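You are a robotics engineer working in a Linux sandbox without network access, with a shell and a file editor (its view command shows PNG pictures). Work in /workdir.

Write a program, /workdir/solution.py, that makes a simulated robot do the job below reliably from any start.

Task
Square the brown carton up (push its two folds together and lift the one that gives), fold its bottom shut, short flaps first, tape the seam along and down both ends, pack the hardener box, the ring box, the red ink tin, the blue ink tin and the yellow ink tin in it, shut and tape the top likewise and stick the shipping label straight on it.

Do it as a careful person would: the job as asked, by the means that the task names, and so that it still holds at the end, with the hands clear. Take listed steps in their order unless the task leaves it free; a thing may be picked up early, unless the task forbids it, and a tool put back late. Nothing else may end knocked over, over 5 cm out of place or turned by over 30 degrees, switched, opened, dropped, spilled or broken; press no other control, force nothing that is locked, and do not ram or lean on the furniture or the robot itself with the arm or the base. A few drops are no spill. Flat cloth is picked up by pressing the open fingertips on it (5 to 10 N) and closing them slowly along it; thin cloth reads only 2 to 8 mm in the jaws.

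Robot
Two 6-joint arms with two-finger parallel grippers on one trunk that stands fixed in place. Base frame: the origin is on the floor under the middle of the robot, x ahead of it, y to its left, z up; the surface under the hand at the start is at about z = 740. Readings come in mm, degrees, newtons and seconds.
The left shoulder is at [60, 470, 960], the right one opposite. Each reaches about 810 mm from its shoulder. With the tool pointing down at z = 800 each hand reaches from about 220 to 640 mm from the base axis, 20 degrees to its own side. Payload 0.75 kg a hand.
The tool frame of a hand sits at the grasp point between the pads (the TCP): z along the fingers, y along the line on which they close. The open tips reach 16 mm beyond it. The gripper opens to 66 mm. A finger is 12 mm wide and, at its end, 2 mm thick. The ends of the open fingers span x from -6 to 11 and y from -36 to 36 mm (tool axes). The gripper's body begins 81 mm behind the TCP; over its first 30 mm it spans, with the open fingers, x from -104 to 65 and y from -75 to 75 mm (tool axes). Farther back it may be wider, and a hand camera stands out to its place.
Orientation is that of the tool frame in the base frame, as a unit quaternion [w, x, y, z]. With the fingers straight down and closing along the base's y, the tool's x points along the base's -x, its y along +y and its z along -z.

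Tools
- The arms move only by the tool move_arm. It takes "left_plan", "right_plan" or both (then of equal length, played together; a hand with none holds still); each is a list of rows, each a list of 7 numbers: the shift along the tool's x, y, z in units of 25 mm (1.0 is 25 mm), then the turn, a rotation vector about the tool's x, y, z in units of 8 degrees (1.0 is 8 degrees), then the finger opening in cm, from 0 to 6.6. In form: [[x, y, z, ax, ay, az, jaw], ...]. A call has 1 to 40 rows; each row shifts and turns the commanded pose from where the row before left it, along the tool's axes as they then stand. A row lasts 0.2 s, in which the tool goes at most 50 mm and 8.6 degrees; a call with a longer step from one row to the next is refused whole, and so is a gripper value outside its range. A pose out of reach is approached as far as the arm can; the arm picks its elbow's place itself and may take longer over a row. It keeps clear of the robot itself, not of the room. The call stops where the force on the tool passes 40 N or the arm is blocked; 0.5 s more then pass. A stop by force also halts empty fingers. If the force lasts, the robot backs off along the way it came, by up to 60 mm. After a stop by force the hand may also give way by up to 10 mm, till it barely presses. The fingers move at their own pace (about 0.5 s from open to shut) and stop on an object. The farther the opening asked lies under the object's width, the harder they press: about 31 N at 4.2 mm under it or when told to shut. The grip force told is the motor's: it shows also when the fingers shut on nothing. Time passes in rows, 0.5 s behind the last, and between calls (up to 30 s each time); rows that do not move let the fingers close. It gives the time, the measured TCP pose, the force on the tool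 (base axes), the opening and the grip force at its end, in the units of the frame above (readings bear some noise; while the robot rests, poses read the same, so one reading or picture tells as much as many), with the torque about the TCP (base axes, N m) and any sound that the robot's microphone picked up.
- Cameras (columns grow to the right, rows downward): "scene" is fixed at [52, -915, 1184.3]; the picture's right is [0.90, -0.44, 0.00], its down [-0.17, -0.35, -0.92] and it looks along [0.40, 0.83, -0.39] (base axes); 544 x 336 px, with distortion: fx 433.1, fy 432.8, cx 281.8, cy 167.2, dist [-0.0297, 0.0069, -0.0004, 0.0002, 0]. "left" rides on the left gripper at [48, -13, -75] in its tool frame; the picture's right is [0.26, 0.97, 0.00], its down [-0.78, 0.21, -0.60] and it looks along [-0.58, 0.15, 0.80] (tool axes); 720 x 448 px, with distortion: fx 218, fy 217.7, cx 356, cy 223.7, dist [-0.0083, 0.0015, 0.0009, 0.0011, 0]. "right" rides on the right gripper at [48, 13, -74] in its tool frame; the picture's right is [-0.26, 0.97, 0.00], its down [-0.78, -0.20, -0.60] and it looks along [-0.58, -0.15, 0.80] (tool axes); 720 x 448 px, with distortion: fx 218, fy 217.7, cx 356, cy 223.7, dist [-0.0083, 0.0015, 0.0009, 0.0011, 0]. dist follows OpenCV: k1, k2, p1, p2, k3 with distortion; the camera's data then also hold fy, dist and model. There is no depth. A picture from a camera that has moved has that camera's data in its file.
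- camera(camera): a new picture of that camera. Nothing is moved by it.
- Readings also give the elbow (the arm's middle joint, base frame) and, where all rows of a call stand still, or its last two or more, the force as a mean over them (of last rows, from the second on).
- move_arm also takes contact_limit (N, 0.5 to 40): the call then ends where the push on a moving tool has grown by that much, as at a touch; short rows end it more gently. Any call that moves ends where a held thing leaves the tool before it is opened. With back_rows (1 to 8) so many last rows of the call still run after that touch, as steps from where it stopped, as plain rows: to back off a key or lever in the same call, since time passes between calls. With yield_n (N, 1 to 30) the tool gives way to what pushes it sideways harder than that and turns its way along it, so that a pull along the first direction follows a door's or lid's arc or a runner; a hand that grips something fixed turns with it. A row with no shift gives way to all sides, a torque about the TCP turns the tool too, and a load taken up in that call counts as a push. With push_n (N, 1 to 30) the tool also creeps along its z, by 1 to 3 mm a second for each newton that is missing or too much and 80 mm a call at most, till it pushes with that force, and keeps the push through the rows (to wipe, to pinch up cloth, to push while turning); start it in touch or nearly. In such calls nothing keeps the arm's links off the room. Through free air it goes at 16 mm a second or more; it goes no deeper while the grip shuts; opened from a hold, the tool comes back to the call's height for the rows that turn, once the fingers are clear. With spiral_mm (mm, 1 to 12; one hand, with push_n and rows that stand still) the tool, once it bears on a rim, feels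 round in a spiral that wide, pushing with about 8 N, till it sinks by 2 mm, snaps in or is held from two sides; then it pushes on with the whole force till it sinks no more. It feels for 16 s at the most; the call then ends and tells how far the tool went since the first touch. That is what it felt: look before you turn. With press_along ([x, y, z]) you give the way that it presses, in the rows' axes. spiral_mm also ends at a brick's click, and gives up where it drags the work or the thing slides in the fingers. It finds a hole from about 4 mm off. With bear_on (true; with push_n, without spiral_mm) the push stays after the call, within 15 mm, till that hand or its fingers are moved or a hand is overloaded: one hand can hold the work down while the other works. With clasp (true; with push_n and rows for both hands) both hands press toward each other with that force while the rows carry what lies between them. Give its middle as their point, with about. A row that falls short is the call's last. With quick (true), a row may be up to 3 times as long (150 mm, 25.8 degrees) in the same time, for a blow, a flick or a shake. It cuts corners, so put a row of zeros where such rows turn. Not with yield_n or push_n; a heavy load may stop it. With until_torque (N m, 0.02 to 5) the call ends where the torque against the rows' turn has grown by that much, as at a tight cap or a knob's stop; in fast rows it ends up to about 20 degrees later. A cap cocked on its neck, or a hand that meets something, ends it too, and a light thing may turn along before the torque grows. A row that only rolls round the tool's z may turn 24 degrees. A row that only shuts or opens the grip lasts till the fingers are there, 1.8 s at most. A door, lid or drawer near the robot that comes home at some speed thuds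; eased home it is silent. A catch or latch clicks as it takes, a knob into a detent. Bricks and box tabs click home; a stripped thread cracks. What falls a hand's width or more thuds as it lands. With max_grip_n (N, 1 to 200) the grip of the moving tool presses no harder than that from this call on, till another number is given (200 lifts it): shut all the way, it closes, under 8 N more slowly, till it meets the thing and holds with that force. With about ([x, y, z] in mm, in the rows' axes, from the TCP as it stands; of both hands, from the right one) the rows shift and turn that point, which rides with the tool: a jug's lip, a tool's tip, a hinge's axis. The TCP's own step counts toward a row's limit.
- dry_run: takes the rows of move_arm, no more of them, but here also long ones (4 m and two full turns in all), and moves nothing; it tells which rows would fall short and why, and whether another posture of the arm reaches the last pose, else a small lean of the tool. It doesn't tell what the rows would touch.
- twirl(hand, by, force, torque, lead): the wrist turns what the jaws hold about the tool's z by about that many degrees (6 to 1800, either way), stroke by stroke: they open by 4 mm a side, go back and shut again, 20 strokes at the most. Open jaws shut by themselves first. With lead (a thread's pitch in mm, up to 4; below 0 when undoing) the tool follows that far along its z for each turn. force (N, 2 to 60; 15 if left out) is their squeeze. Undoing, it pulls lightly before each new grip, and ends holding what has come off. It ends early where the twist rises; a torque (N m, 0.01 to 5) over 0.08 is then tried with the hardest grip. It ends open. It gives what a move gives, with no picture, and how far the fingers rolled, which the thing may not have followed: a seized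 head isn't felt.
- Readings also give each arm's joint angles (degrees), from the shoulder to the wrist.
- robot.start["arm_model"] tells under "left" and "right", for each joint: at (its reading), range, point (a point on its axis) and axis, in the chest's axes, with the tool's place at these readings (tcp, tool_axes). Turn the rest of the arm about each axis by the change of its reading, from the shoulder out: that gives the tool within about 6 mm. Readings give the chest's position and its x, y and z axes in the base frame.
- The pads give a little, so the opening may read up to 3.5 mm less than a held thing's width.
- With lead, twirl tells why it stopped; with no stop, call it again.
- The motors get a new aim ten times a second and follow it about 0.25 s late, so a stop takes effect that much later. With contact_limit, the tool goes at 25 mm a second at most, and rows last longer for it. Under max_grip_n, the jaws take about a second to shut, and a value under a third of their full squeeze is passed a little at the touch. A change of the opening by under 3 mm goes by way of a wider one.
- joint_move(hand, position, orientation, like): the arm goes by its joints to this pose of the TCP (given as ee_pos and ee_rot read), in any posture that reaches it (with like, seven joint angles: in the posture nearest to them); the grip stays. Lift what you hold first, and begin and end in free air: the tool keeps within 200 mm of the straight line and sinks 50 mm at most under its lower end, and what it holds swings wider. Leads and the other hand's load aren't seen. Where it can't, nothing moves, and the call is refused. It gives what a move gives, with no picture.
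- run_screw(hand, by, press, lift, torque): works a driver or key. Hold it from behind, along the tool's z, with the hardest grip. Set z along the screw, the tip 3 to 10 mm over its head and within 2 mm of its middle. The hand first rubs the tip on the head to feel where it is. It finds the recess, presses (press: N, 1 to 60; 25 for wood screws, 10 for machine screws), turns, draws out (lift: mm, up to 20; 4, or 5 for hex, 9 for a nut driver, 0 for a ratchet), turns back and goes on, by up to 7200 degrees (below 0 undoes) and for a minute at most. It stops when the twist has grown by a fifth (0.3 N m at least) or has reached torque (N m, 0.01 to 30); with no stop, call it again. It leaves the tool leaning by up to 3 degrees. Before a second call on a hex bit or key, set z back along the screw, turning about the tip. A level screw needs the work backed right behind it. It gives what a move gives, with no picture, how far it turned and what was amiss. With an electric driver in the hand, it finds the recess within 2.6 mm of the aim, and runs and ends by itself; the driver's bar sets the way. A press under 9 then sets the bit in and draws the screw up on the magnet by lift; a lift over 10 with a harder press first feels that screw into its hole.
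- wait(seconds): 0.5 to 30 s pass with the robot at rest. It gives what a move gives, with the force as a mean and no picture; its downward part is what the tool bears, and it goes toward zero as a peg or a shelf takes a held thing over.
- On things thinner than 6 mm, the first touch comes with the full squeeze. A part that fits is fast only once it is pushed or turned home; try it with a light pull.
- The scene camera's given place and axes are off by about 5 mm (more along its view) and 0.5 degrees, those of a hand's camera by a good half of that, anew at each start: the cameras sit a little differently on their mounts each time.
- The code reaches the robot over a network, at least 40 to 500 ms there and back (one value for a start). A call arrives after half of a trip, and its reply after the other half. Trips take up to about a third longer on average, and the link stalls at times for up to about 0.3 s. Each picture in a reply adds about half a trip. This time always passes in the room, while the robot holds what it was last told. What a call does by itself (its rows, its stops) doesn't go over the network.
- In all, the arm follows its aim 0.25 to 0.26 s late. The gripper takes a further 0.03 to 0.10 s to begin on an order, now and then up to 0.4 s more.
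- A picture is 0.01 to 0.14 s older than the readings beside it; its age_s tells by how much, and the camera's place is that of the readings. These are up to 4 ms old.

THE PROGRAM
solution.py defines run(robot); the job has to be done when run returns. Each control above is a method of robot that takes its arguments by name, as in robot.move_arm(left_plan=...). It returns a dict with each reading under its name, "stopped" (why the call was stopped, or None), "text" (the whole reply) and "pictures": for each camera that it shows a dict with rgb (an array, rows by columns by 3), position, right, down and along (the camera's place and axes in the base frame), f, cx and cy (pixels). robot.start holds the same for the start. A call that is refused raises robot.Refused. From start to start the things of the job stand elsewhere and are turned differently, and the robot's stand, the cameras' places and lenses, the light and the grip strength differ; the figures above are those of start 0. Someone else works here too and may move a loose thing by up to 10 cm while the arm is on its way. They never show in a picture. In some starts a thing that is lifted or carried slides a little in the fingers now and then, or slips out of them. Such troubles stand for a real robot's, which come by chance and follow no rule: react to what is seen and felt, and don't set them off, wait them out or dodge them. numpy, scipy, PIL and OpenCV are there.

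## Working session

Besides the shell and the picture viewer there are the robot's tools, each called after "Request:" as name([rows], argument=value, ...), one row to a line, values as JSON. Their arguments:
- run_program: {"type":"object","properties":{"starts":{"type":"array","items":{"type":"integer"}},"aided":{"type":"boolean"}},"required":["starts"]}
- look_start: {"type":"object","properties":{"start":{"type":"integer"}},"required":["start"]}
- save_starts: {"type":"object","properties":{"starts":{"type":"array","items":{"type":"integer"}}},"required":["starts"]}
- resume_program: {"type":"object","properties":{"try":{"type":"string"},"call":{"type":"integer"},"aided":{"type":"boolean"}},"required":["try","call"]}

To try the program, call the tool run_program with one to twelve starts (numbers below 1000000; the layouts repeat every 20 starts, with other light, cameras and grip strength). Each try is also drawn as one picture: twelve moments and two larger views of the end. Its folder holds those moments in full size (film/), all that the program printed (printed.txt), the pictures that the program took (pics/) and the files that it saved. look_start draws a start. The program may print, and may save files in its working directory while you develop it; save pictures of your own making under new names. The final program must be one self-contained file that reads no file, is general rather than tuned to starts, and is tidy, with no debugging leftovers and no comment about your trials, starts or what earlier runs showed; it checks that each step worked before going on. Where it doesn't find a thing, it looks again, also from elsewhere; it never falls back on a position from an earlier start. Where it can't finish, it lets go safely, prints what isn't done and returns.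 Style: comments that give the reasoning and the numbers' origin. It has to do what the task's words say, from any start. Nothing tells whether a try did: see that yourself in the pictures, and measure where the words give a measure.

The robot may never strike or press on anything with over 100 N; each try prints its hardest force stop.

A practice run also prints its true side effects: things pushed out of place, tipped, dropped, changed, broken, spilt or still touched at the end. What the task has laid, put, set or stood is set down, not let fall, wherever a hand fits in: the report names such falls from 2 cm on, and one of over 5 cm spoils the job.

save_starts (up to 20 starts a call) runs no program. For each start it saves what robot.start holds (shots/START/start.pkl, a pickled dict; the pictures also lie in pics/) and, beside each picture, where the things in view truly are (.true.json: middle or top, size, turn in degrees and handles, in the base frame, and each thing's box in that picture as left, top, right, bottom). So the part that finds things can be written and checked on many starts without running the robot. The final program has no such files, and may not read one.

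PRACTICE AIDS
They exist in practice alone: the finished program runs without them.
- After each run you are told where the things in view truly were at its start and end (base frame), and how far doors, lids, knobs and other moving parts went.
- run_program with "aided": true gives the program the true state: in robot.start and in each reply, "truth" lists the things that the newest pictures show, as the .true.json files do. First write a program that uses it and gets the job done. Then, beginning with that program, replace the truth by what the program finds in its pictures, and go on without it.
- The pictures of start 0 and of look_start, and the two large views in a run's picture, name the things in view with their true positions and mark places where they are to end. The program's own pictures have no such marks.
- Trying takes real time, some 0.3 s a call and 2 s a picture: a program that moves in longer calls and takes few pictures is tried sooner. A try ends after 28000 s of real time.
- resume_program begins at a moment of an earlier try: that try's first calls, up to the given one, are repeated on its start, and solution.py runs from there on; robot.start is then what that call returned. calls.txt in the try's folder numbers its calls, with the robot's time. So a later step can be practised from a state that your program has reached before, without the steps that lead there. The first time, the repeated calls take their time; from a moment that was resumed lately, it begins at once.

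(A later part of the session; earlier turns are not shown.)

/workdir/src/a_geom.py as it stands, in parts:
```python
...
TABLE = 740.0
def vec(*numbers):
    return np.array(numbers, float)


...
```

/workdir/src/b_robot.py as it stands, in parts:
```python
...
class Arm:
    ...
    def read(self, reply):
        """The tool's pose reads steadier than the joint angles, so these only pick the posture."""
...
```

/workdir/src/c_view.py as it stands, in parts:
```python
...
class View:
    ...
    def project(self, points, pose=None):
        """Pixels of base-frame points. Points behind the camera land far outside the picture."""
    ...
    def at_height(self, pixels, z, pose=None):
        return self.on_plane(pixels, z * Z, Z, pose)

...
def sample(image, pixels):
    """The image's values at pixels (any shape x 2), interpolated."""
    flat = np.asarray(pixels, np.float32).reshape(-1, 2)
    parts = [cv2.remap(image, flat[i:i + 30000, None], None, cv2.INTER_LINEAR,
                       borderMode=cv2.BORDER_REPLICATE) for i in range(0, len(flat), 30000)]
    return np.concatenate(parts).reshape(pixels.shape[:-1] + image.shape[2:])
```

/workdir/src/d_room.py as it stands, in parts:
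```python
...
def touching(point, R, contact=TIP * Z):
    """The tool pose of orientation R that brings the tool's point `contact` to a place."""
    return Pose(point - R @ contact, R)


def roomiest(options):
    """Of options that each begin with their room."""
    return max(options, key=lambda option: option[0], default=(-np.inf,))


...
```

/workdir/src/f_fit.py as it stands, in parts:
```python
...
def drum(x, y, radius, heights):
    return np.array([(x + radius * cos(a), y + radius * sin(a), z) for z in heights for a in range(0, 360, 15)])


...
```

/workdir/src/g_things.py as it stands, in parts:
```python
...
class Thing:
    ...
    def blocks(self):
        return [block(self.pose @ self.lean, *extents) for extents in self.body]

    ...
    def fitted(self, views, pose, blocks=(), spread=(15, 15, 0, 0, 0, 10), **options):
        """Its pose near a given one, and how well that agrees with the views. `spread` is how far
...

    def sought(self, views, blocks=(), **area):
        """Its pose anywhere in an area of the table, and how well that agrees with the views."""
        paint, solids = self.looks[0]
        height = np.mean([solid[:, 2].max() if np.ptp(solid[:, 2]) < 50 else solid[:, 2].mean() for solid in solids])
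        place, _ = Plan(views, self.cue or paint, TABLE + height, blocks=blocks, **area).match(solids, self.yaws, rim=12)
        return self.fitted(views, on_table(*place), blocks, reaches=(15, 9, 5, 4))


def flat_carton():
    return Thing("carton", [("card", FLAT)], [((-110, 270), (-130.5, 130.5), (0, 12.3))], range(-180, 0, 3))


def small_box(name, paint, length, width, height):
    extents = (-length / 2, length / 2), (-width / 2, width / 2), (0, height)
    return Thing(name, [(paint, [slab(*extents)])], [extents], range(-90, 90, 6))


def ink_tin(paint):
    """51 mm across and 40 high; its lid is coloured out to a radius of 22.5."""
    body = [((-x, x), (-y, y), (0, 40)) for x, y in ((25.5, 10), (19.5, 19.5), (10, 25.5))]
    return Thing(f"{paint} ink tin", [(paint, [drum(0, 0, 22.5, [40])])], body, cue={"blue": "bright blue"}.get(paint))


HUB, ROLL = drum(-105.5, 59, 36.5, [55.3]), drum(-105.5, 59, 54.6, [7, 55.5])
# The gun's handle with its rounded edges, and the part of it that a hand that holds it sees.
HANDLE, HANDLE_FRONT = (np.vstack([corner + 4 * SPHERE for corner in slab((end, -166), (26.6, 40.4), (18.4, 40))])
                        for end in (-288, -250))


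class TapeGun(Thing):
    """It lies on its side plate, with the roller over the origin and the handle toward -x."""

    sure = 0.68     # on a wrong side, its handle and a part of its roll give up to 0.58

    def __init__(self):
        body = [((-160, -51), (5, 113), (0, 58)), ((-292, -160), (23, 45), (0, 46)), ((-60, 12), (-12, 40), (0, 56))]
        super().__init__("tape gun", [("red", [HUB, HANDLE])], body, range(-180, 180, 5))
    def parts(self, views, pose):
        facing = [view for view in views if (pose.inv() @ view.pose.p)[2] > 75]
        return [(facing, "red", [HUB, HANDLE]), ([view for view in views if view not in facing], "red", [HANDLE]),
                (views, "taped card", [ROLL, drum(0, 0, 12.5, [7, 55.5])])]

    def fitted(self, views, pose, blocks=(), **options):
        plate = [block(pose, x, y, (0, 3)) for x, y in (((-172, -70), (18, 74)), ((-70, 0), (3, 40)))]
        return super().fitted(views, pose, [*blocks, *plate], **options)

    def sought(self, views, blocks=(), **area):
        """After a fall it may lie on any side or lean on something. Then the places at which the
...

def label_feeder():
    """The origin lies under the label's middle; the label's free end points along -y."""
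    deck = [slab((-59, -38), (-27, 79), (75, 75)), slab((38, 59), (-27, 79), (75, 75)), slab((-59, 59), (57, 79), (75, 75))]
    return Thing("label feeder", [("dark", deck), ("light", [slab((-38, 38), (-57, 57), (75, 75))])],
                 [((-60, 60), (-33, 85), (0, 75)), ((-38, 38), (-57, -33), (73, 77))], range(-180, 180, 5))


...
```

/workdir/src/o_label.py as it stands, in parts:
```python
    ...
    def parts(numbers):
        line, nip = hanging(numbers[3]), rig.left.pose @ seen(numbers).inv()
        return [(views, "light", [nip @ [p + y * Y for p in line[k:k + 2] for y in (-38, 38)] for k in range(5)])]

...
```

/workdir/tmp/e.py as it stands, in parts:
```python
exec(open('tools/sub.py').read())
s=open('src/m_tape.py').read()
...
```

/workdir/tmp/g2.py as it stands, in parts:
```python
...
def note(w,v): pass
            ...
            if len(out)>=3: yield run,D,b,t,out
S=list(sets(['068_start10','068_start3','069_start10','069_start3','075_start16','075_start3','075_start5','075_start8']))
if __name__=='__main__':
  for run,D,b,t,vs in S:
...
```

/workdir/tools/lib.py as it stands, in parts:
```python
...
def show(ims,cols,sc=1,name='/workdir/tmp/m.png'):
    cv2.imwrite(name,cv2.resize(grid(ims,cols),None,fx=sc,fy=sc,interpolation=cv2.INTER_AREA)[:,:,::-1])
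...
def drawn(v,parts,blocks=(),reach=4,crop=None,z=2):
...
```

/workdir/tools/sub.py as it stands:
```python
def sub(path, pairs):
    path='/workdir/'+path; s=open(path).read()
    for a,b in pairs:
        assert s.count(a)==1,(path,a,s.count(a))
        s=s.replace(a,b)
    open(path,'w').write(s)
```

View /workdir/tmp/m.png

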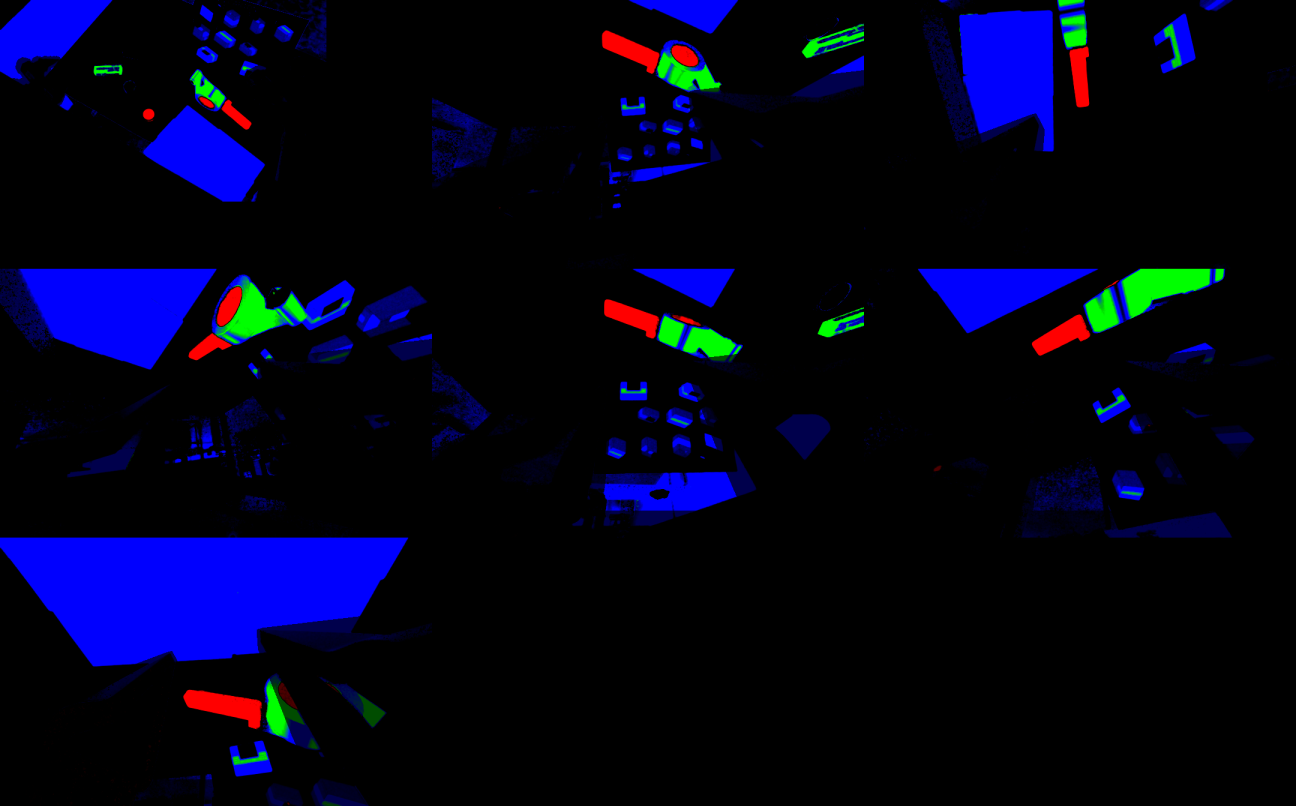

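```bash
cd /workdir && cp -r src keep/src_075 && python3 - <<'EOF'
exec(open('tools/sub.py').read())
s=open('src/g_things.py').read()
a=s.index('    def sought(self, views, blocks=(), **area):\n        """After a fall'); b=s.index('def label_feeder')
new='''    def sought(self, views, blocks=(), **area):
        """After a fall it may lie on any side or lean on something."""
        options = [super().sought(views, blocks, **area)[::-1]]
        for side in range(0, 360, 90) if options[0][0] < self.sure else ():
            pose = self.strewn(views, side, **area)
            for reaches in ((15, 9), (9, 5, 4)):
                pose, agreement = self.fitted(views, pose, blocks, spread=(20, 20, 20, 8, 8, 8), reaches=reaches)
            options.append((agreement - 0.05, pose))
        note("gun options", [option[0] for option in options])
        return roomiest(options)[::-1]

    @staticmethod
    def strewn(views, side, x, y):
        """Roughly how it lies, if on about that side. Guns are strewn with their handles on lines of
        sight to red pixels; those whose insides show their colours best are strewn round again."""
        chance, middle, places = np.random.default_rng(0), HANDLE.mean(0), [[np.mean(x), np.mean(y), TABLE]]
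        for view in views:
            red = np.argwhere(view.paint("red") * view.free > 0.5)[:, ::-1]
            places += [view.at_height(chance.choice(red, 40), TABLE + z) for z in range(10, 200, 6) if len(red)]
        places = np.vstack(places)
        places = places[(x[0] < places[:, 0]) & (places[:, 0] < x[1]) & (y[0] < places[:, 1]) & (places[:, 1] < y[1])]
        guns = np.column_stack([places, chance.normal((0, 0, side), (360, 20, 15), (len(places), 3))])
        for scatter in np.geomspace(14, 2, 10):
            turns, score = Rotation.from_euler("ZYX", guns[:, 3:], degrees=True).as_matrix(), 0
            for view, (paint, inside) in product(views, GUN_INSIDES):
                pixels = view.project(guns[:, None, :3] + (inside - middle) @ turns.transpose(0, 2, 1))
                # The gun's other colour may be in the way, so it counts neither for nor against.
                worth = (view.paint(paint) + view.paint("red") + view.paint("tape") - 1) * view.free
                score += (sample(worth, pixels) * view.inside(pixels)).mean(1)
            good = np.argsort(score)[-60:]
            pose = touching(guns[good[-1], :3], turns[good[-1]], middle)
            guns = chance.normal(np.repeat(guns[good], 20, axis=0), scatter * vec(1, 1, 1, 0.5, 0.5, 1))
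        return pose


'''
s=s[:a]+new+s[b:]
s=s.replace('''                        for end in (-288, -250))
''','''                        for end in (-288, -250))
GUN_INSIDES = [("red", np.array([(x, 34, z) for x in range(-283, -165, 23) for z in (23, 36)])),
               ("tape", np.vstack([drum(-105.5, 59, 47, [14, 48])[::3], drum(0, 0, 6, [18, 44])[::12]]))]
''')
open('src/g_things.py','w').write(s)
EOF
time python3 tmp/g2.py
```

```text
069_start10 47 [508.0, -562.0, 789.0] y111 t90: | 0.49 e7 t91 1s | 0.66 e5 t90 1s | 0.67 e5 t90 2s | 0.57 e6 t90 2s
069_start10 91 [407.0, -659.0, 767.0] y-49 t176: | 0.63 e9 t172 1s | 0.72 e10 t174 2s
069_start10 106 [399.0, -540.0, 769.0] y6 t0: | 0.79 e1 t0 0s | 0.77 e2 t0 0s
069_start10 126 [559.0, -467.0, 789.0] y82 t90: | 0.48 e28 t52 1s | 0.62 e5 t89 2s | 0.62 e4 t89 2s | 0.60 e2 t88 2s
069_start10 148 [404.0, -717.0, 769.0] y-71 t0: | 0.74 e7 t0 0s | 0.79 e5 t0 0s
069_start10 171 [521.0, -383.0, 789.0] y-75 t90: | 0.57 e16 t92 1s | 0.57 e8 t83 2s | 0.63 e7 t88 2s | 0.60 e8 t90 2s
069_start10 193 [237.0, -684.0, 769.0] y-152 t0: | 0.94 e8 t0 0s | 0.79 e8 t0 0s
069_start10 210 [293.0, -777.0, 767.0] y-109 t176: | 0.62 e51 t157 1s | 0.42 e42 t146 2s | 0.49 e20 t171 2s
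069_start10 228 [406.0, -540.0, 769.0] y4 t0: | 0.81 e2 t0 0s | 0.78 e2 t0 0s
069_start3 46 [536.0, -555.0, 789.0] y61 t90: | 0.24 e108 t81 1s | 0.61 e3 t89 2s
069_start3 63 [324.0, -642.0, 769.0] y-163 t0: | 0.34 e98 t72 1s | 0.93 e8 t0 1s
069_start3 87 [451.0, -490.0, 777.0] y-146 t10: | 0.56 e9 t0 1s | 0.65 e9 t5 2s
075_start16 47 [454.0, -618.0, 769.0] y71 t0: | 0.75 e4 t0 0s | 0.73 e5 t0 1s
075_start16 65 [442.0, -668.0, 769.0] y-45 t0: | 0.72 e3 t0 0s | 0.77 e4 t0 1s
075_start16 87 [465.0, -607.0, 769.0] y-70 t0: | 0.68 e5 t0 0s | 0.74 e6 t0 1s
075_start16 111 [661.0, -369.0, 767.0] y-69 t176: | 0.78 e141 t145 1s | 0.31 e141 t145 2s | 0.39 e182 t43 2s | 0.35 e165 t41 3s
075_start3 45 [642.0, -365.0, 769.0] y106 t0: | 0.49 e88 t79 1s | 0.56 e125 t62 2s | 0.95 e4 t0 1s
075_start3 60 [613.0, -370.0, 769.0] y112 t0: | 0.69 e4 t0 0s | 0.70 e4 t0 0s
075_start3 70 [576.0, -377.0, 769.0] y123 t0: | 0.60 e4 t0 1s | 0.57 e4 t0 2s | 0.57 e5 t0 2s | 0.59 e5 t0 2s
075_start3 88 [503.0, -404.0, 769.0] y130 t0: | 0.64 e6 t0 1s | 0.64 e6 t0 2s | 0.62 e6 t0 2s | 0.64 e7 t1 2s
075_start3 110 [493.0, -560.0, 769.0] y14 t0: | 0.73 e1 t0 0s | 0.73 e2 t0 0s
075_start3 133 [503.0, -258.0, 789.0] y85 t90: | 0.50 e17 t118 1s | 0.53 e16 t118 2s | 0.64 e3 t91 2s | 0.68 e2 t89 2s
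075_start5 46 [597.0, -262.0, 772.0] y84 t5: | 0.66 e7 t0 1s | 0.67 e8 t0 2s | 0.65 e7 t0 2s | 0.67 e7 t0 2s
075_start5 74 [530.0, -118.0, 836.0] y70 t90: | 0.38 e20 t86 1s | 0.36 e17 t87 1s | 0.46 e6 t91 2s | 0.48 e6 t90 3s
075_start8 53 [572.0, -429.0, 772.0] y62 t5: | 0.64 e5 t0 1s | 0.57 e5 t0 2s | 0.57 e5 t0 2s | 0.63 e5 t0 2s
075_start8 85 [521.0, -152.0, 827.0] y78 t90: | 0.66 e139 t92 1s | 0.49 e122 t91 1s | 0.29 e138 t155 2s | 0.67 e5 t90 2s
real	1m49.455s
user	1m49.302s
sys	0m0.335s
```

```bash
cd /workdir && python3 - <<'EOF'
exec(open('/workdir/tmp/g2.py').read().replace("__name__=='__main__'","0"))
ims=[]
for key in (('075_start3',133),('075_start3',70),('075_start16',111)):
    run,D,b,t,vs=[s for s in S if (s[0],s[4][0].n)==key][0]
    g=TapeGun(); c=D['G']@vec(*t['centre'])
    pose,ag=g.sought(vs,b.blocks(b.gun),x=(c[0]-200,c[0]+240),y=(c[1]-280,c[1]+320)); print(ag,pose@vec(-141.5,46,29)-c)
    ims+=[drawn(v,[(p,[pose@s for s in S_]) for vv,p,S_ in g.parts([v],pose) if vv],crop=200) for v in vs[1:5]]
show(ims,4,1)
EOF
```

```text
0.6592198581560283 [ 0.3 -0.4  3.1]
0.5807365439093485 [3.1 4.5 0. ]
0.26403326403326405 [-13.1  -0.3   2. ]
```

View /workdir/tmp/m.png

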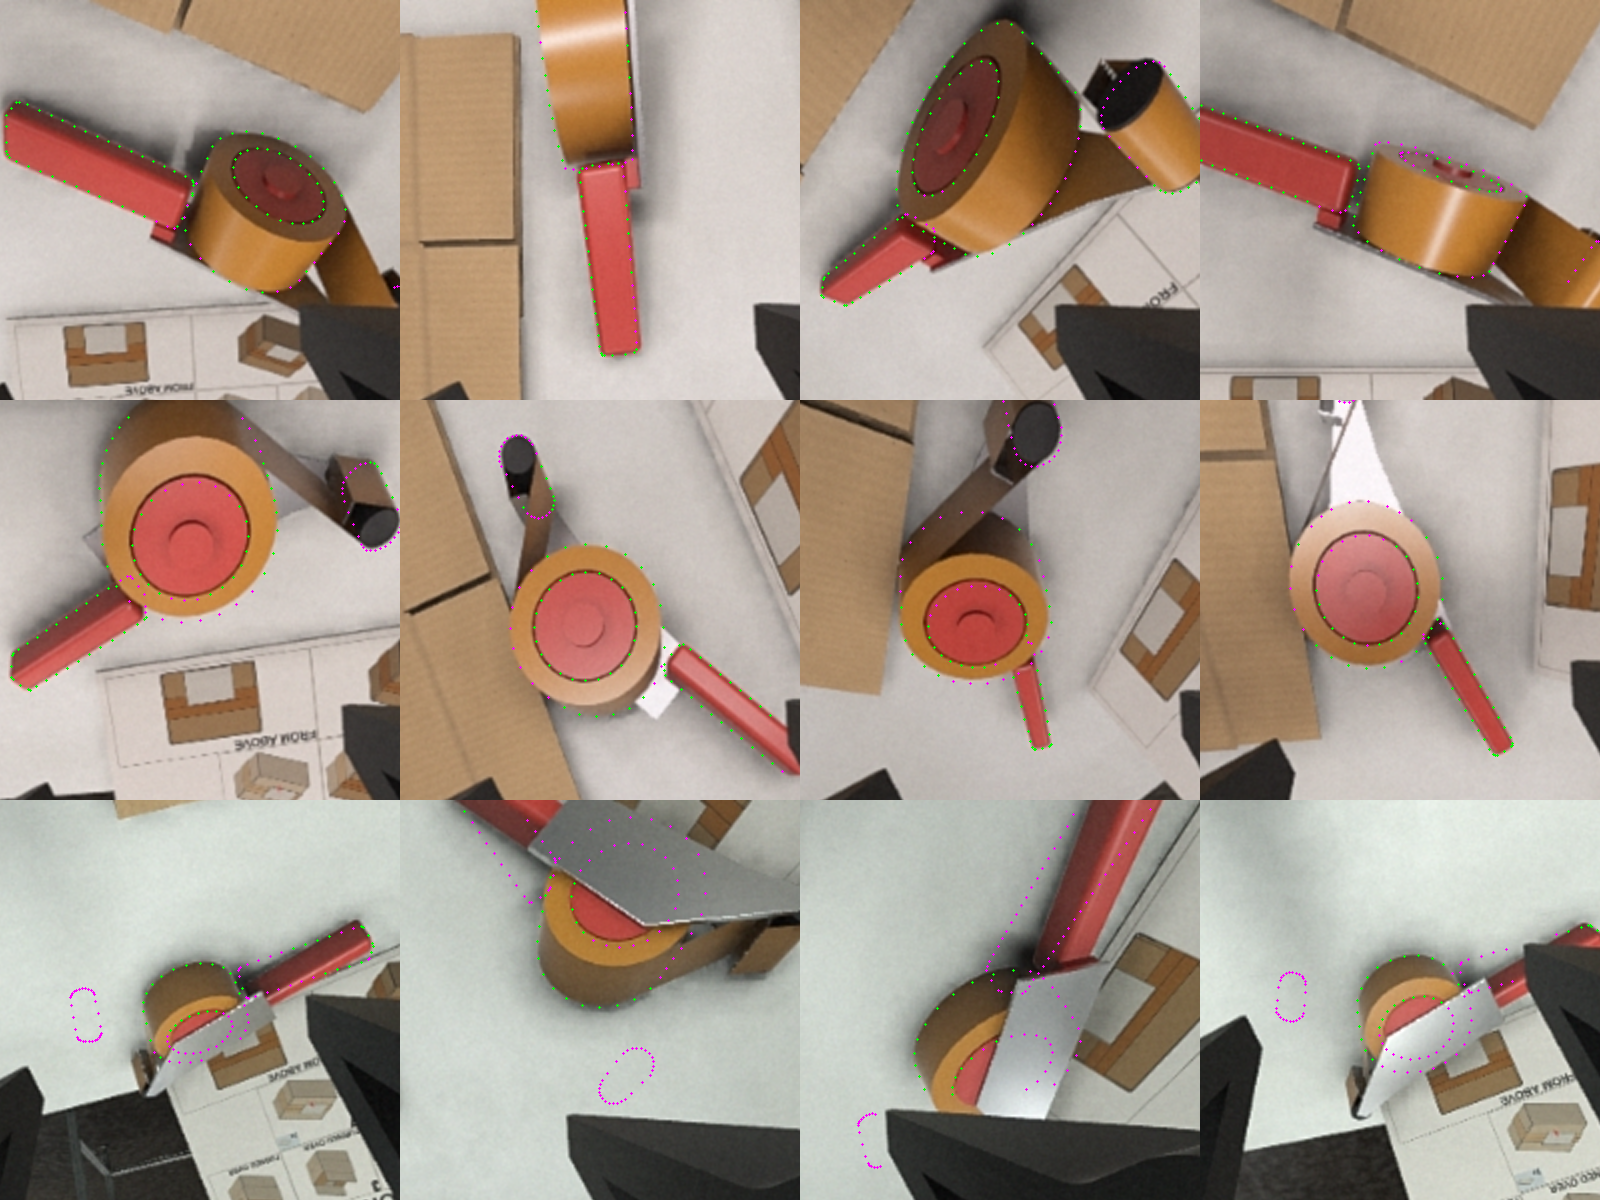

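```bash
cd /workdir && python3 - <<'EOF'
exec(open('tools/sub.py').read())
sub('src/g_things.py',[
('''GUN_INSIDES = [("red", np.array([(x, 34, z) for x in range(-283, -165, 23) for z in (23, 36)])),
               ("tape", np.vstack([drum(-105.5, 59, 47, [14, 48])[::3], drum(0, 0, 6, [18, 44])[::12]]))]
''','''STRIP = np.array([(x, y, z) for x, y in np.linspace((-57, 84), (-25, 21), 4) for z in (7, 31, 55.5)])      # to the roller
GUN_INSIDES = [("red", np.array([(x, 34, z) for x in range(-283, -165, 23) for z in (23, 36)])),
               ("tape", np.vstack([drum(-105.5, 59, 47, [14, 48])[::3], STRIP[1::3]]))]
'''),
('[ROLL, drum(0, 0, 12.5, [7, 55.5])]','[ROLL, STRIP]'),
('''                pixels = view.project(guns[:, None, :3] + (inside - middle) @ turns.transpose(0, 2, 1))
                # The gun's other colour may be in the way, so it counts neither for nor against.
                worth = (view.paint(paint) + view.paint("red") + view.paint("tape") - 1) * view.free
                score += (sample(worth, pixels) * view.inside(pixels)).mean(1)
''','''                # The gun's other colour or its grey plate may be in the way; that does not count against it.
                worth = (view.paint(paint) + view.paint("red") + view.paint("tape") - 1) * view.free
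                pixels = view.project(guns[:, None, :3] + (inside - middle) @ turns.transpose(0, 2, 1))
                eye = middle + (view.pose.p - guns[:, None, :3]) @ turns
                crossing = inside + (eye - inside) * inside[:, 2:] / (inside - eye)[..., 2:]
                covered = (eye[..., 2] < 0) & (np.abs(crossing[..., :2] - (-86, 42)) < (86, 32)).all(-1)
                score += np.maximum(sample(worth, pixels) * view.inside(pixels), covered - 1.0).mean(1)
''')])
EOF
time python3 tmp/g2.py
```

```text
069_start10 47 [508.0, -562.0, 789.0] y111 t90: | 0.77 e6 t89 1s | 0.40 e35 t63 1s | 0.72 e6 t90 2s
069_start10 91 [407.0, -659.0, 767.0] y-49 t176: | 0.76 e9 t173 1s | 0.81 e9 t175 2s
069_start10 106 [399.0, -540.0, 769.0] y6 t0: | 0.95 e1 t0 0s | 0.87 e2 t0 0s
069_start10 126 [559.0, -467.0, 789.0] y82 t90: | 0.44 e19 t147 1s | 0.42 e14 t113 2s | 0.33 e15 t145 2s | 0.49 e10 t113 3s
069_start10 148 [404.0, -717.0, 769.0] y-71 t0: | 0.90 e6 t0 0s | 0.88 e5 t0 0s
069_start10 171 [521.0, -383.0, 789.0] y-75 t90: | 0.79 e8 t89 1s | 0.76 e7 t89 1s
069_start10 193 [237.0, -684.0, 769.0] y-152 t0: | 0.94 e8 t0 0s | 0.78 e8 t0 0s
069_start10 210 [293.0, -777.0, 767.0] y-109 t176: | 0.80 e8 t175 1s | 0.43 e52 t88 1s | 0.63 e6 t177 2s
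069_start10 228 [406.0, -540.0, 769.0] y4 t0: | 0.96 e2 t0 0s | 0.87 e2 t0 0s
069_start3 46 [536.0, -555.0, 789.0] y61 t90: | 0.81 e5 t90 1s | 0.67 e7 t91 2s
069_start3 63 [324.0, -642.0, 769.0] y-163 t0: | 0.37 e250 t58 1s | 0.93 e8 t0 0s
069_start3 87 [451.0, -490.0, 777.0] y-146 t10: | 0.56 e9 t0 1s | 0.65 e8 t6 2s
075_start16 47 [454.0, -618.0, 769.0] y71 t0: | 0.89 e4 t0 0s | 0.84 e5 t0 0s
075_start16 65 [442.0, -668.0, 769.0] y-45 t0: | 0.85 e3 t0 0s | 0.85 e4 t0 0s
075_start16 87 [465.0, -607.0, 769.0] y-70 t0: | 0.78 e5 t0 0s | 0.80 e6 t0 0s
075_start16 111 [661.0, -369.0, 767.0] y-69 t176: | 0.71 e193 t35 1s | 0.24 e39 t117 1s | 0.37 e14 t0 2s | 0.50 e25 t113 2s
075_start3 45 [642.0, -365.0, 769.0] y106 t0: | 0.45 e89 t64 1s | 0.51 e101 t107 1s | 0.95 e4 t0 0s
075_start3 60 [613.0, -370.0, 769.0] y112 t0: | 0.83 e4 t0 0s | 0.80 e5 t0 0s
075_start3 70 [576.0, -377.0, 769.0] y123 t0: | 0.80 e4 t0 0s | 0.79 e4 t0 0s
075_start3 88 [503.0, -404.0, 769.0] y130 t0: | 0.81 e6 t0 0s | 0.78 e6 t0 0s
075_start3 110 [493.0, -560.0, 769.0] y14 t0: | 0.89 e1 t0 0s | 0.82 e2 t0 0s
075_start3 133 [503.0, -258.0, 789.0] y85 t90: | 0.55 e12 t69 1s | 0.56 e7 t99 1s | 0.66 e4 t93 2s | 0.74 e2 t89 2s
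075_start5 46 [597.0, -262.0, 772.0] y84 t5: | 0.80 e7 t0 0s | 0.79 e8 t0 0s
075_start5 74 [530.0, -118.0, 836.0] y70 t90: | 0.41 e38 t89 1s | 0.33 e34 t87 1s | 0.44 e6 t90 2s | 0.45 e6 t90 2s
075_start8 53 [572.0, -429.0, 772.0] y62 t5: | 0.70 e5 t0 0s | 0.68 e4 t0 0s
075_start8 85 [521.0, -152.0, 827.0] y78 t90: | 0.41 e92 t90 1s | 0.45 e405 t88 1s | 0.47 e5 t90 2s | 0.61 e5 t91 2s
real	1m7.215s
user	1m7.132s
sys	0m0.220s
```

```bash
cd /workdir && sed -i 's/(360, 20, 15), (len(places), 3)/(360, 20, 0), (len(places), 3)/; s/scatter \* vec(1, 1, 1, 0.5, 0.5, 1)/scatter * vec(1, 1, 1, 0.5, 0.5, 0)/' src/g_things.py && time python3 tmp/g2.py | grep -v " t0:"
```

```text
069_start10 47 [508.0, -562.0, 789.0] y111 t90: | 0.65 e6 t90 1s | 0.74 e6 t90 1s
069_start10 91 [407.0, -659.0, 767.0] y-49 t176: | 0.74 e9 t174 1s | 0.80 e9 t175 1s
069_start10 126 [559.0, -467.0, 789.0] y82 t90: | 0.74 e9 t90 1s | 0.70 e6 t89 1s
069_start10 171 [521.0, -383.0, 789.0] y-75 t90: | 0.39 e40 t92 1s | 0.74 e7 t88 1s
069_start10 210 [293.0, -777.0, 767.0] y-109 t176: | 0.81 e8 t175 1s | 0.76 e8 t177 2s
069_start3 46 [536.0, -555.0, 789.0] y61 t90: | 0.80 e4 t90 1s | 0.67 e7 t91 2s
069_start3 87 [451.0, -490.0, 777.0] y-146 t10: | 0.56 e9 t0 1s | 0.65 e8 t6 2s
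075_start16 111 [661.0, -369.0, 767.0] y-69 t176: | 0.45 e34 t88 1s | 0.25 e183 t144 2s | 0.37 e14 t0 2s | 0.47 e159 t93 3s
075_start3 133 [503.0, -258.0, 789.0] y85 t90: | 0.79 e6 t90 1s | 0.76 e4 t89 2s
075_start5 46 [597.0, -262.0, 772.0] y84 t5: | 0.80 e7 t0 0s | 0.79 e8 t0 0s
075_start5 74 [530.0, -118.0, 836.0] y70 t90: | 0.35 e17 t87 1s | 0.41 e12 t87 2s | 0.47 e6 t90 3s | 0.46 e6 t90 3s
075_start8 53 [572.0, -429.0, 772.0] y62 t5: | 0.70 e5 t0 0s | 0.68 e4 t0 0s
075_start8 85 [521.0, -152.0, 827.0] y78 t90: | 0.42 e126 t91 1s | 0.37 e426 t90 2s | 0.63 e5 t90 3s | 0.62 e5 t91 3s
real	1m30.567s
user	1m8.881s
sys	0m0.322s
```

```bash
cd /workdir && python3 - <<'EOF'
exec(open('/workdir/tmp/g2.py').read().replace("__name__=='__main__'","0").replace("'068_start10','068_start3','069_start10','069_start3','075_start16','075_start3','075_start5','075_start8'","'075_start16'"))
ims=[]
run,D,b,t,vs=[s for s in S if (s[0],s[4][0].n)==('075_start16',111)][0]
g=TapeGun(); c=D['G']@vec(*t['centre'])
for n in (3,5):
    pose=g.strewn(vs[:n],180,x=(c[0]-200,c[0]+240),y=(c[1]-280,c[1]+320)); print(pose@vec(-141.5,46,29)-c,pose.yaw,pose.R[2])
    ims+=[drawn(v,[(p,[pose@s for s in S_]) for vv,p,S_ in g.parts([v],pose) if vv],z=1) for v in vs[:n]]
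show(ims,3,0.7)
EOF
```

```text
[ 89.  133.7 -93.7] 32.68348523262781 [-0.6  0.  -0.8]
[ 53.1 148.4 -63.7] 59.05792532055161 [-0.5  0.  -0.9]
```

View /workdir/tmp/m.png

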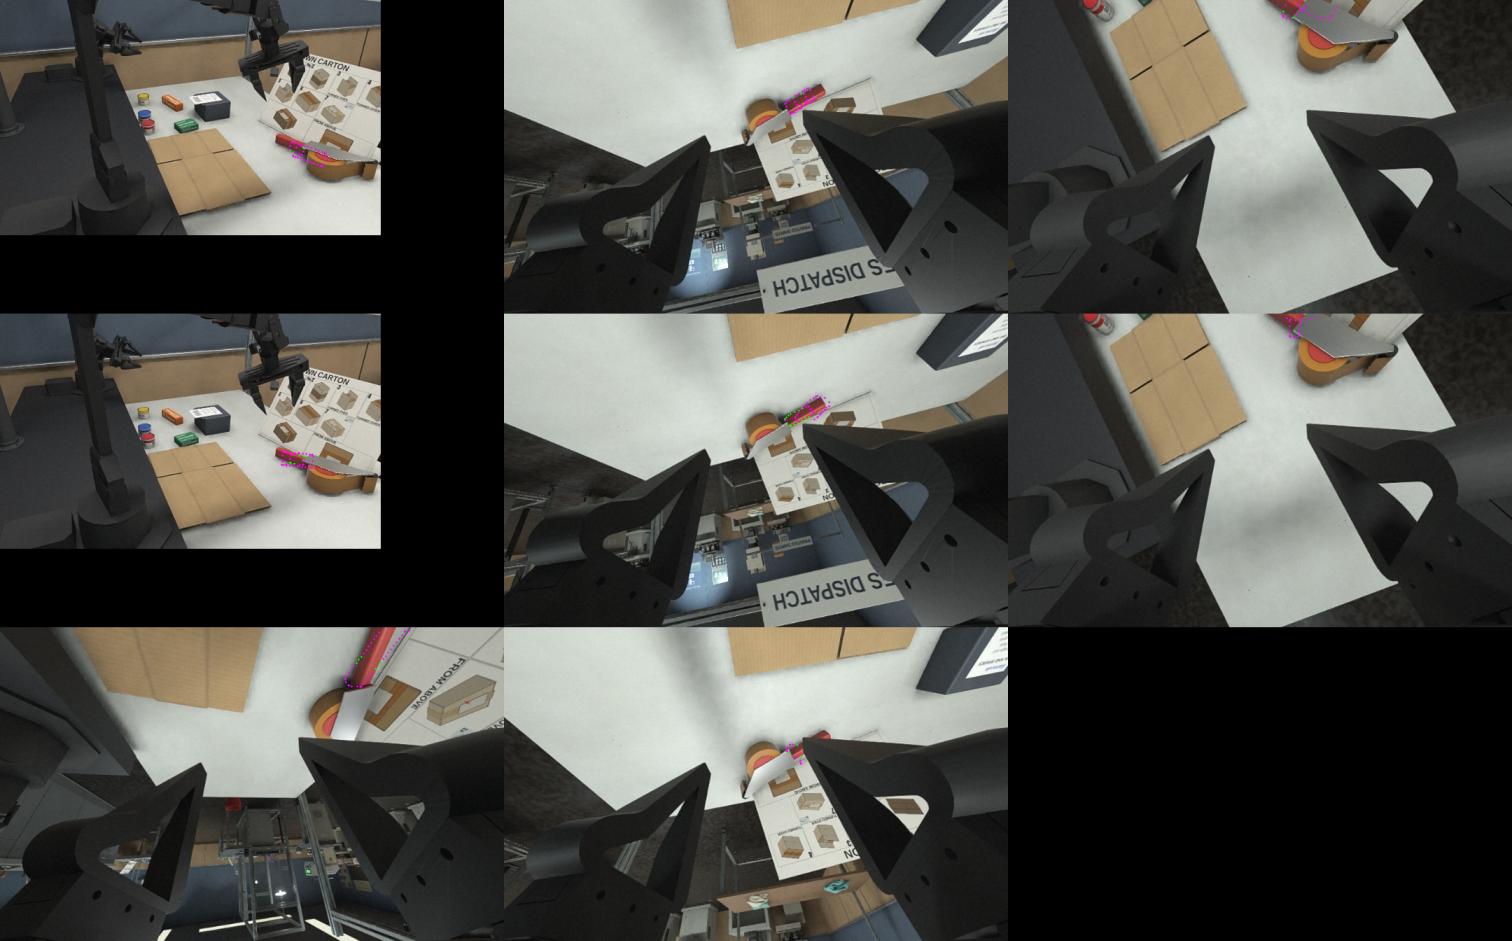

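```bash
cd /workdir && python3 - <<'EOF'
exec(open('tools/sub.py').read())
sub('src/g_things.py',[
('''                worth = (view.paint(paint) + view.paint("red") + view.paint("tape") - 1) * view.free
                pixels = view.project(guns[:, None, :3] + (inside - middle) @ turns.transpose(0, 2, 1))
                eye = middle + (view.pose.p - guns[:, None, :3]) @ turns
''','''                worth = (view.paint(paint) + view.paint("red") + view.paint("taped card") - 1) * view.free
                points = guns[:, None, :3] + (inside - middle) @ turns.transpose(0, 2, 1)
                pixels, eye = view.project(points), middle + (view.pose.p - guns[:, None, :3]) @ turns
'''),
('''                score += np.maximum(sample(worth, pixels) * view.inside(pixels), covered - 1.0).mean(1)
''','''                shown = np.maximum(sample(worth, pixels) * view.inside(pixels), covered - 1.0)
                score += np.where(points[..., 2] > TABLE, shown, -1).mean(1)
''')])
EOF
time python3 tmp/g2.py | grep -v " t0:"
```

```text
069_start10 47 [508.0, -562.0, 789.0] y111 t90: | 0.72 e5 t89 1s | 0.73 e6 t89 2s
069_start10 91 [407.0, -659.0, 767.0] y-49 t176: | 0.73 e9 t174 1s | 0.80 e9 t175 2s
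069_start10 126 [559.0, -467.0, 789.0] y82 t90: | 0.74 e9 t90 1s | 0.70 e6 t89 2s
069_start10 171 [521.0, -383.0, 789.0] y-75 t90: | 0.78 e8 t88 1s | 0.73 e7 t88 2s
069_start10 210 [293.0, -777.0, 767.0] y-109 t176: | 0.79 e8 t175 1s | 0.74 e5 t176 2s
069_start3 46 [536.0, -555.0, 789.0] y61 t90: | 0.81 e5 t90 1s | 0.67 e7 t90 2s
069_start3 87 [451.0, -490.0, 777.0] y-146 t10: | 0.72 e7 t10 1s | 0.62 e6 t8 2s
075_start16 111 [661.0, -369.0, 767.0] y-69 t176: | 0.95 e22 t175 1s | 0.90 e7 t177 2s
075_start3 133 [503.0, -258.0, 789.0] y85 t90: | 0.79 e6 t90 1s | 0.77 e4 t89 2s
075_start5 46 [597.0, -262.0, 772.0] y84 t5: | 0.80 e7 t0 0s | 0.79 e8 t0 0s
075_start5 74 [530.0, -118.0, 836.0] y70 t90: | 0.50 e10 t89 1s | 0.38 e34 t90 2s | 0.47 e6 t90 2s | 0.46 e6 t90 3s
075_start8 53 [572.0, -429.0, 772.0] y62 t5: | 0.70 e5 t0 0s | 0.68 e4 t0 0s
075_start8 85 [521.0, -152.0, 827.0] y78 t90: | 0.55 e64 t92 1s | 0.45 e68 t90 2s | 0.69 e5 t90 3s
real	1m6.281s
user	1m5.763s
sys	0m0.314s
```

```bash
cd /workdir && cat tmp/gg.py; for s in 5 8 16; do grep -E "GUN|TROUBLE|get at|pick the|CHECK|lay the" runs/075_start$s/dev.txt | cut -c1-170 | head -24; echo; done
```

```text
exec(open('/workdir/tools/lib.py').read())
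note=lambda *a:None
def bench_of(s):
    rig=Rig(_Still(pickle.load(open(f'/workdir/shots/{s}/start.pkl','rb')))); b=Bench(rig)
    D=pickle.load(open(f'/workdir/tmp/things{s}.pkl','rb')); b.table=Pose(*D['table']); D['hardener box'],D['ring box']=D['h'],D['r']
    for t in (b.gun,b.feeder,b.leaflet): t.pose=Pose(*D[t.name])
    b.carton=Carton(Pose()).at(365,-85,-26); return b
if __name__=='__main__':
  for s in range(20):
    b=bench_of(s); pose=b.gun.pose; out=[]; above=(pose@GUN_TAKEN).moved(90*Z)
    for st in range(0,40,6):
        grasp=pose@GUN_TAKEN.turned(rot_y(st),GUN_TAKEN@(6*Z)); out.append(ease(b.rig.right,[above,above.toward(grasp,.5),grasp],b.blocks(b.gun),50,near=inverse('right',above))[0])
    print(s,(pose@GUN_TAKEN).p[:2].round(),round(pose.yaw),np.round(out),inverse('right',gun_grasp(b,pose)[1]).round(),'table',b.table.p[0].round(),'leaflet',b.leaflet.place.round())
[26 81s] CHECKPOINT survey wall=106
[26 81s] GUN start true [479.0, -566.0, 769.0] 28.00 0 age 1 | err [ 2.2 -2.4 -2.3] 29 2
[54 156s] GUN found true [597.0, -262.0, 772.0] 84.00 5 age 0 | err [ 6.6  2.9 -3. ] 84 nan
[55 167s] CHECKPOINT fallen0 wall=181
[84 249s] GUN found true [530.0, -118.0, 836.0] 70.00 90 age 0 | err [2.  4.8 2.7] 71 90
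[85 263s] CHECKPOINT fallen1 wall=287
[85 263s]  . get at the tape gun -0.76 1 [[ 1. -0.  0.]
[89 276s] TROUBLE line  done take_gun hang_gun nudge_gun move <run_path>.Trouble: the right arm does not reach that far
[91 279s]  . get at the tape gun -0.76 1 [[ 1. -0.  0.]
[95 286s] TROUBLE line  done take_gun hang_gun nudge_gun move <run_path>.Trouble: the right arm does not reach that far
[97 289s]  . get at the tape gun -0.76 1 [[ 1. -0.  0.]
[101 297s] TROUBLE line  done take_gun hang_gun nudge_gun move <run_path>.Trouble: the right arm does not reach that far
[103 299s]  . get at the tape gun -0.76 1 [[ 1. -0.  0.]
[107 306s] TROUBLE line  done take_gun hang_gun nudge_gun move <run_path>.Trouble: the right arm does not reach that far

[26 70s] CHECKPOINT survey wall=104
[26 70s] GUN start true [501.0, -585.0, 769.0] 12.00 0 age 1 | err [-1.2 -1.3 -2.2] 12 1
[45 101s] CHECKPOINT fallen0 wall=125
[63 156s] GUN found true [572.0, -429.0, 772.0] 62.00 5 age 0 | err [ 2.   0.3 -1.8] 62 4
[64 167s] CHECKPOINT fallen1 wall=195
[96 255s] CHECKPOINT fallen2 wall=297
[96 255s]  . pick the tape gun up 10.20 [ 29.   8. 124.   0.  48.  29.]
[110 305s] TROUBLE line  done tidy_up take_gun hang_gun stayed _f find <run_path>.Trouble: the tape gun was not found
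[112 320s]  . pick the tape gun up 10.20 [ 29.   8. 124.   0.  48.  29.]
[126 368s] GUN found true [521.0, -152.0, 827.0] 78.00 90 age 0 | err [2.4 3.7 2.2] 77 90
[126 368s]  . get at the tape gun -1.38 1 [[-1. -1. -0.]
[130 388s] TROUBLE line  done tidy_up take_gun hang_gun nudge_gun move <run_path>.Trouble: the right arm does not reach that far
[132 390s]  . get at the tape gun -1.37 1 [[-1. -1. -0.]
[136 397s] TROUBLE line  done tidy_up take_gun hang_gun nudge_gun move <run_path>.Trouble: the right arm does not reach that far
[138 400s]  . get at the tape gun -1.37 1 [[-1. -1. -0.]
[142 405s] TROUBLE line  done tidy_up take_gun hang_gun nudge_gun move <run_path>.Trouble: the right arm does not reach that far
[144 409s] GUN end true [521.0, -152.0, 827.0] 78.00 90 age 3 | err [1.3 4.1 2.2] 77 90

[26 67s] CHECKPOINT survey wall=105
[26 67s] GUN start true [359.0, -576.0, 769.0] 10.00 0 age 1 | err [ 0.1 -0.6 -1. ] 11 1
[49 98s] GUN found true [454.0, -618.0, 769.0] 71.00 0 age 0 | err [3.2 2.4 0. ] 72 0
[50 99s] CHECKPOINT fallen0 wall=125
[50 99s]  . pick the tape gun up 15.00 [ -33.   27.   94.    0.   59. -105.]
[59 119s]  . lay the tape gun down 20.00 P[ 496. -794.  740.]z[0.0, 0.0, 1.0]y-45 [-30.  17.  65.   0.  97.  15.]
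[67 142s] GUN found true [442.0, -668.0, 769.0] -45.00 0 age 0 | err [-2.2  1.9  0. ] -45 0
[89 174s] GUN found true [465.0, -607.0, 769.0] -70.00 0 age 0 | err [-3.7  3.1  0. ] -69 0
[90 175s] CHECKPOINT fallen1 wall=174
[121 245s] GUN found true [661.0, -369.0, 767.0] -69.00 176 age 0 | err [ 5.1  5.2 -3.1] -67 176
[122 258s] CHECKPOINT fallen2 wall=270
[122 258s]  . get at the tape gun -4.60 1 [[ 1. -1. -0.]
[122 258s] TROUBLE line  done tidy_up take_gun hang_gun nudge_gun best <run_path>.Trouble: there is no room to get at the tape gun
[124 261s]  . get at the tape gun -4.60 1 [[ 1. -1. -0.]
[124 261s] TROUBLE line  done tidy_up take_gun hang_gun nudge_gun best <run_path>.Trouble: there is no room to get at the tape gun
[126 265s]  . get at the tape gun -4.60 1 [[ 1. -1. -0.]
[126 265s] TROUBLE line  done tidy_up take_gun hang_gun nudge_gun best <run_path>.Trouble: there is no room to get at the tape gun
[128 269s]  . get at the tape gun -4.60 1 [[ 1. -1. -0.]
[128 269s] TROUBLE line  done tidy_up take_gun hang_gun nudge_gun best <run_path>.Trouble: there is no room to get at the tape gun
[130 272s] GUN end true [661.0, -369.0, 767.0] -69.00 176 age 9 | err [ 5.1  5.2 -3.1] -67 176
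```

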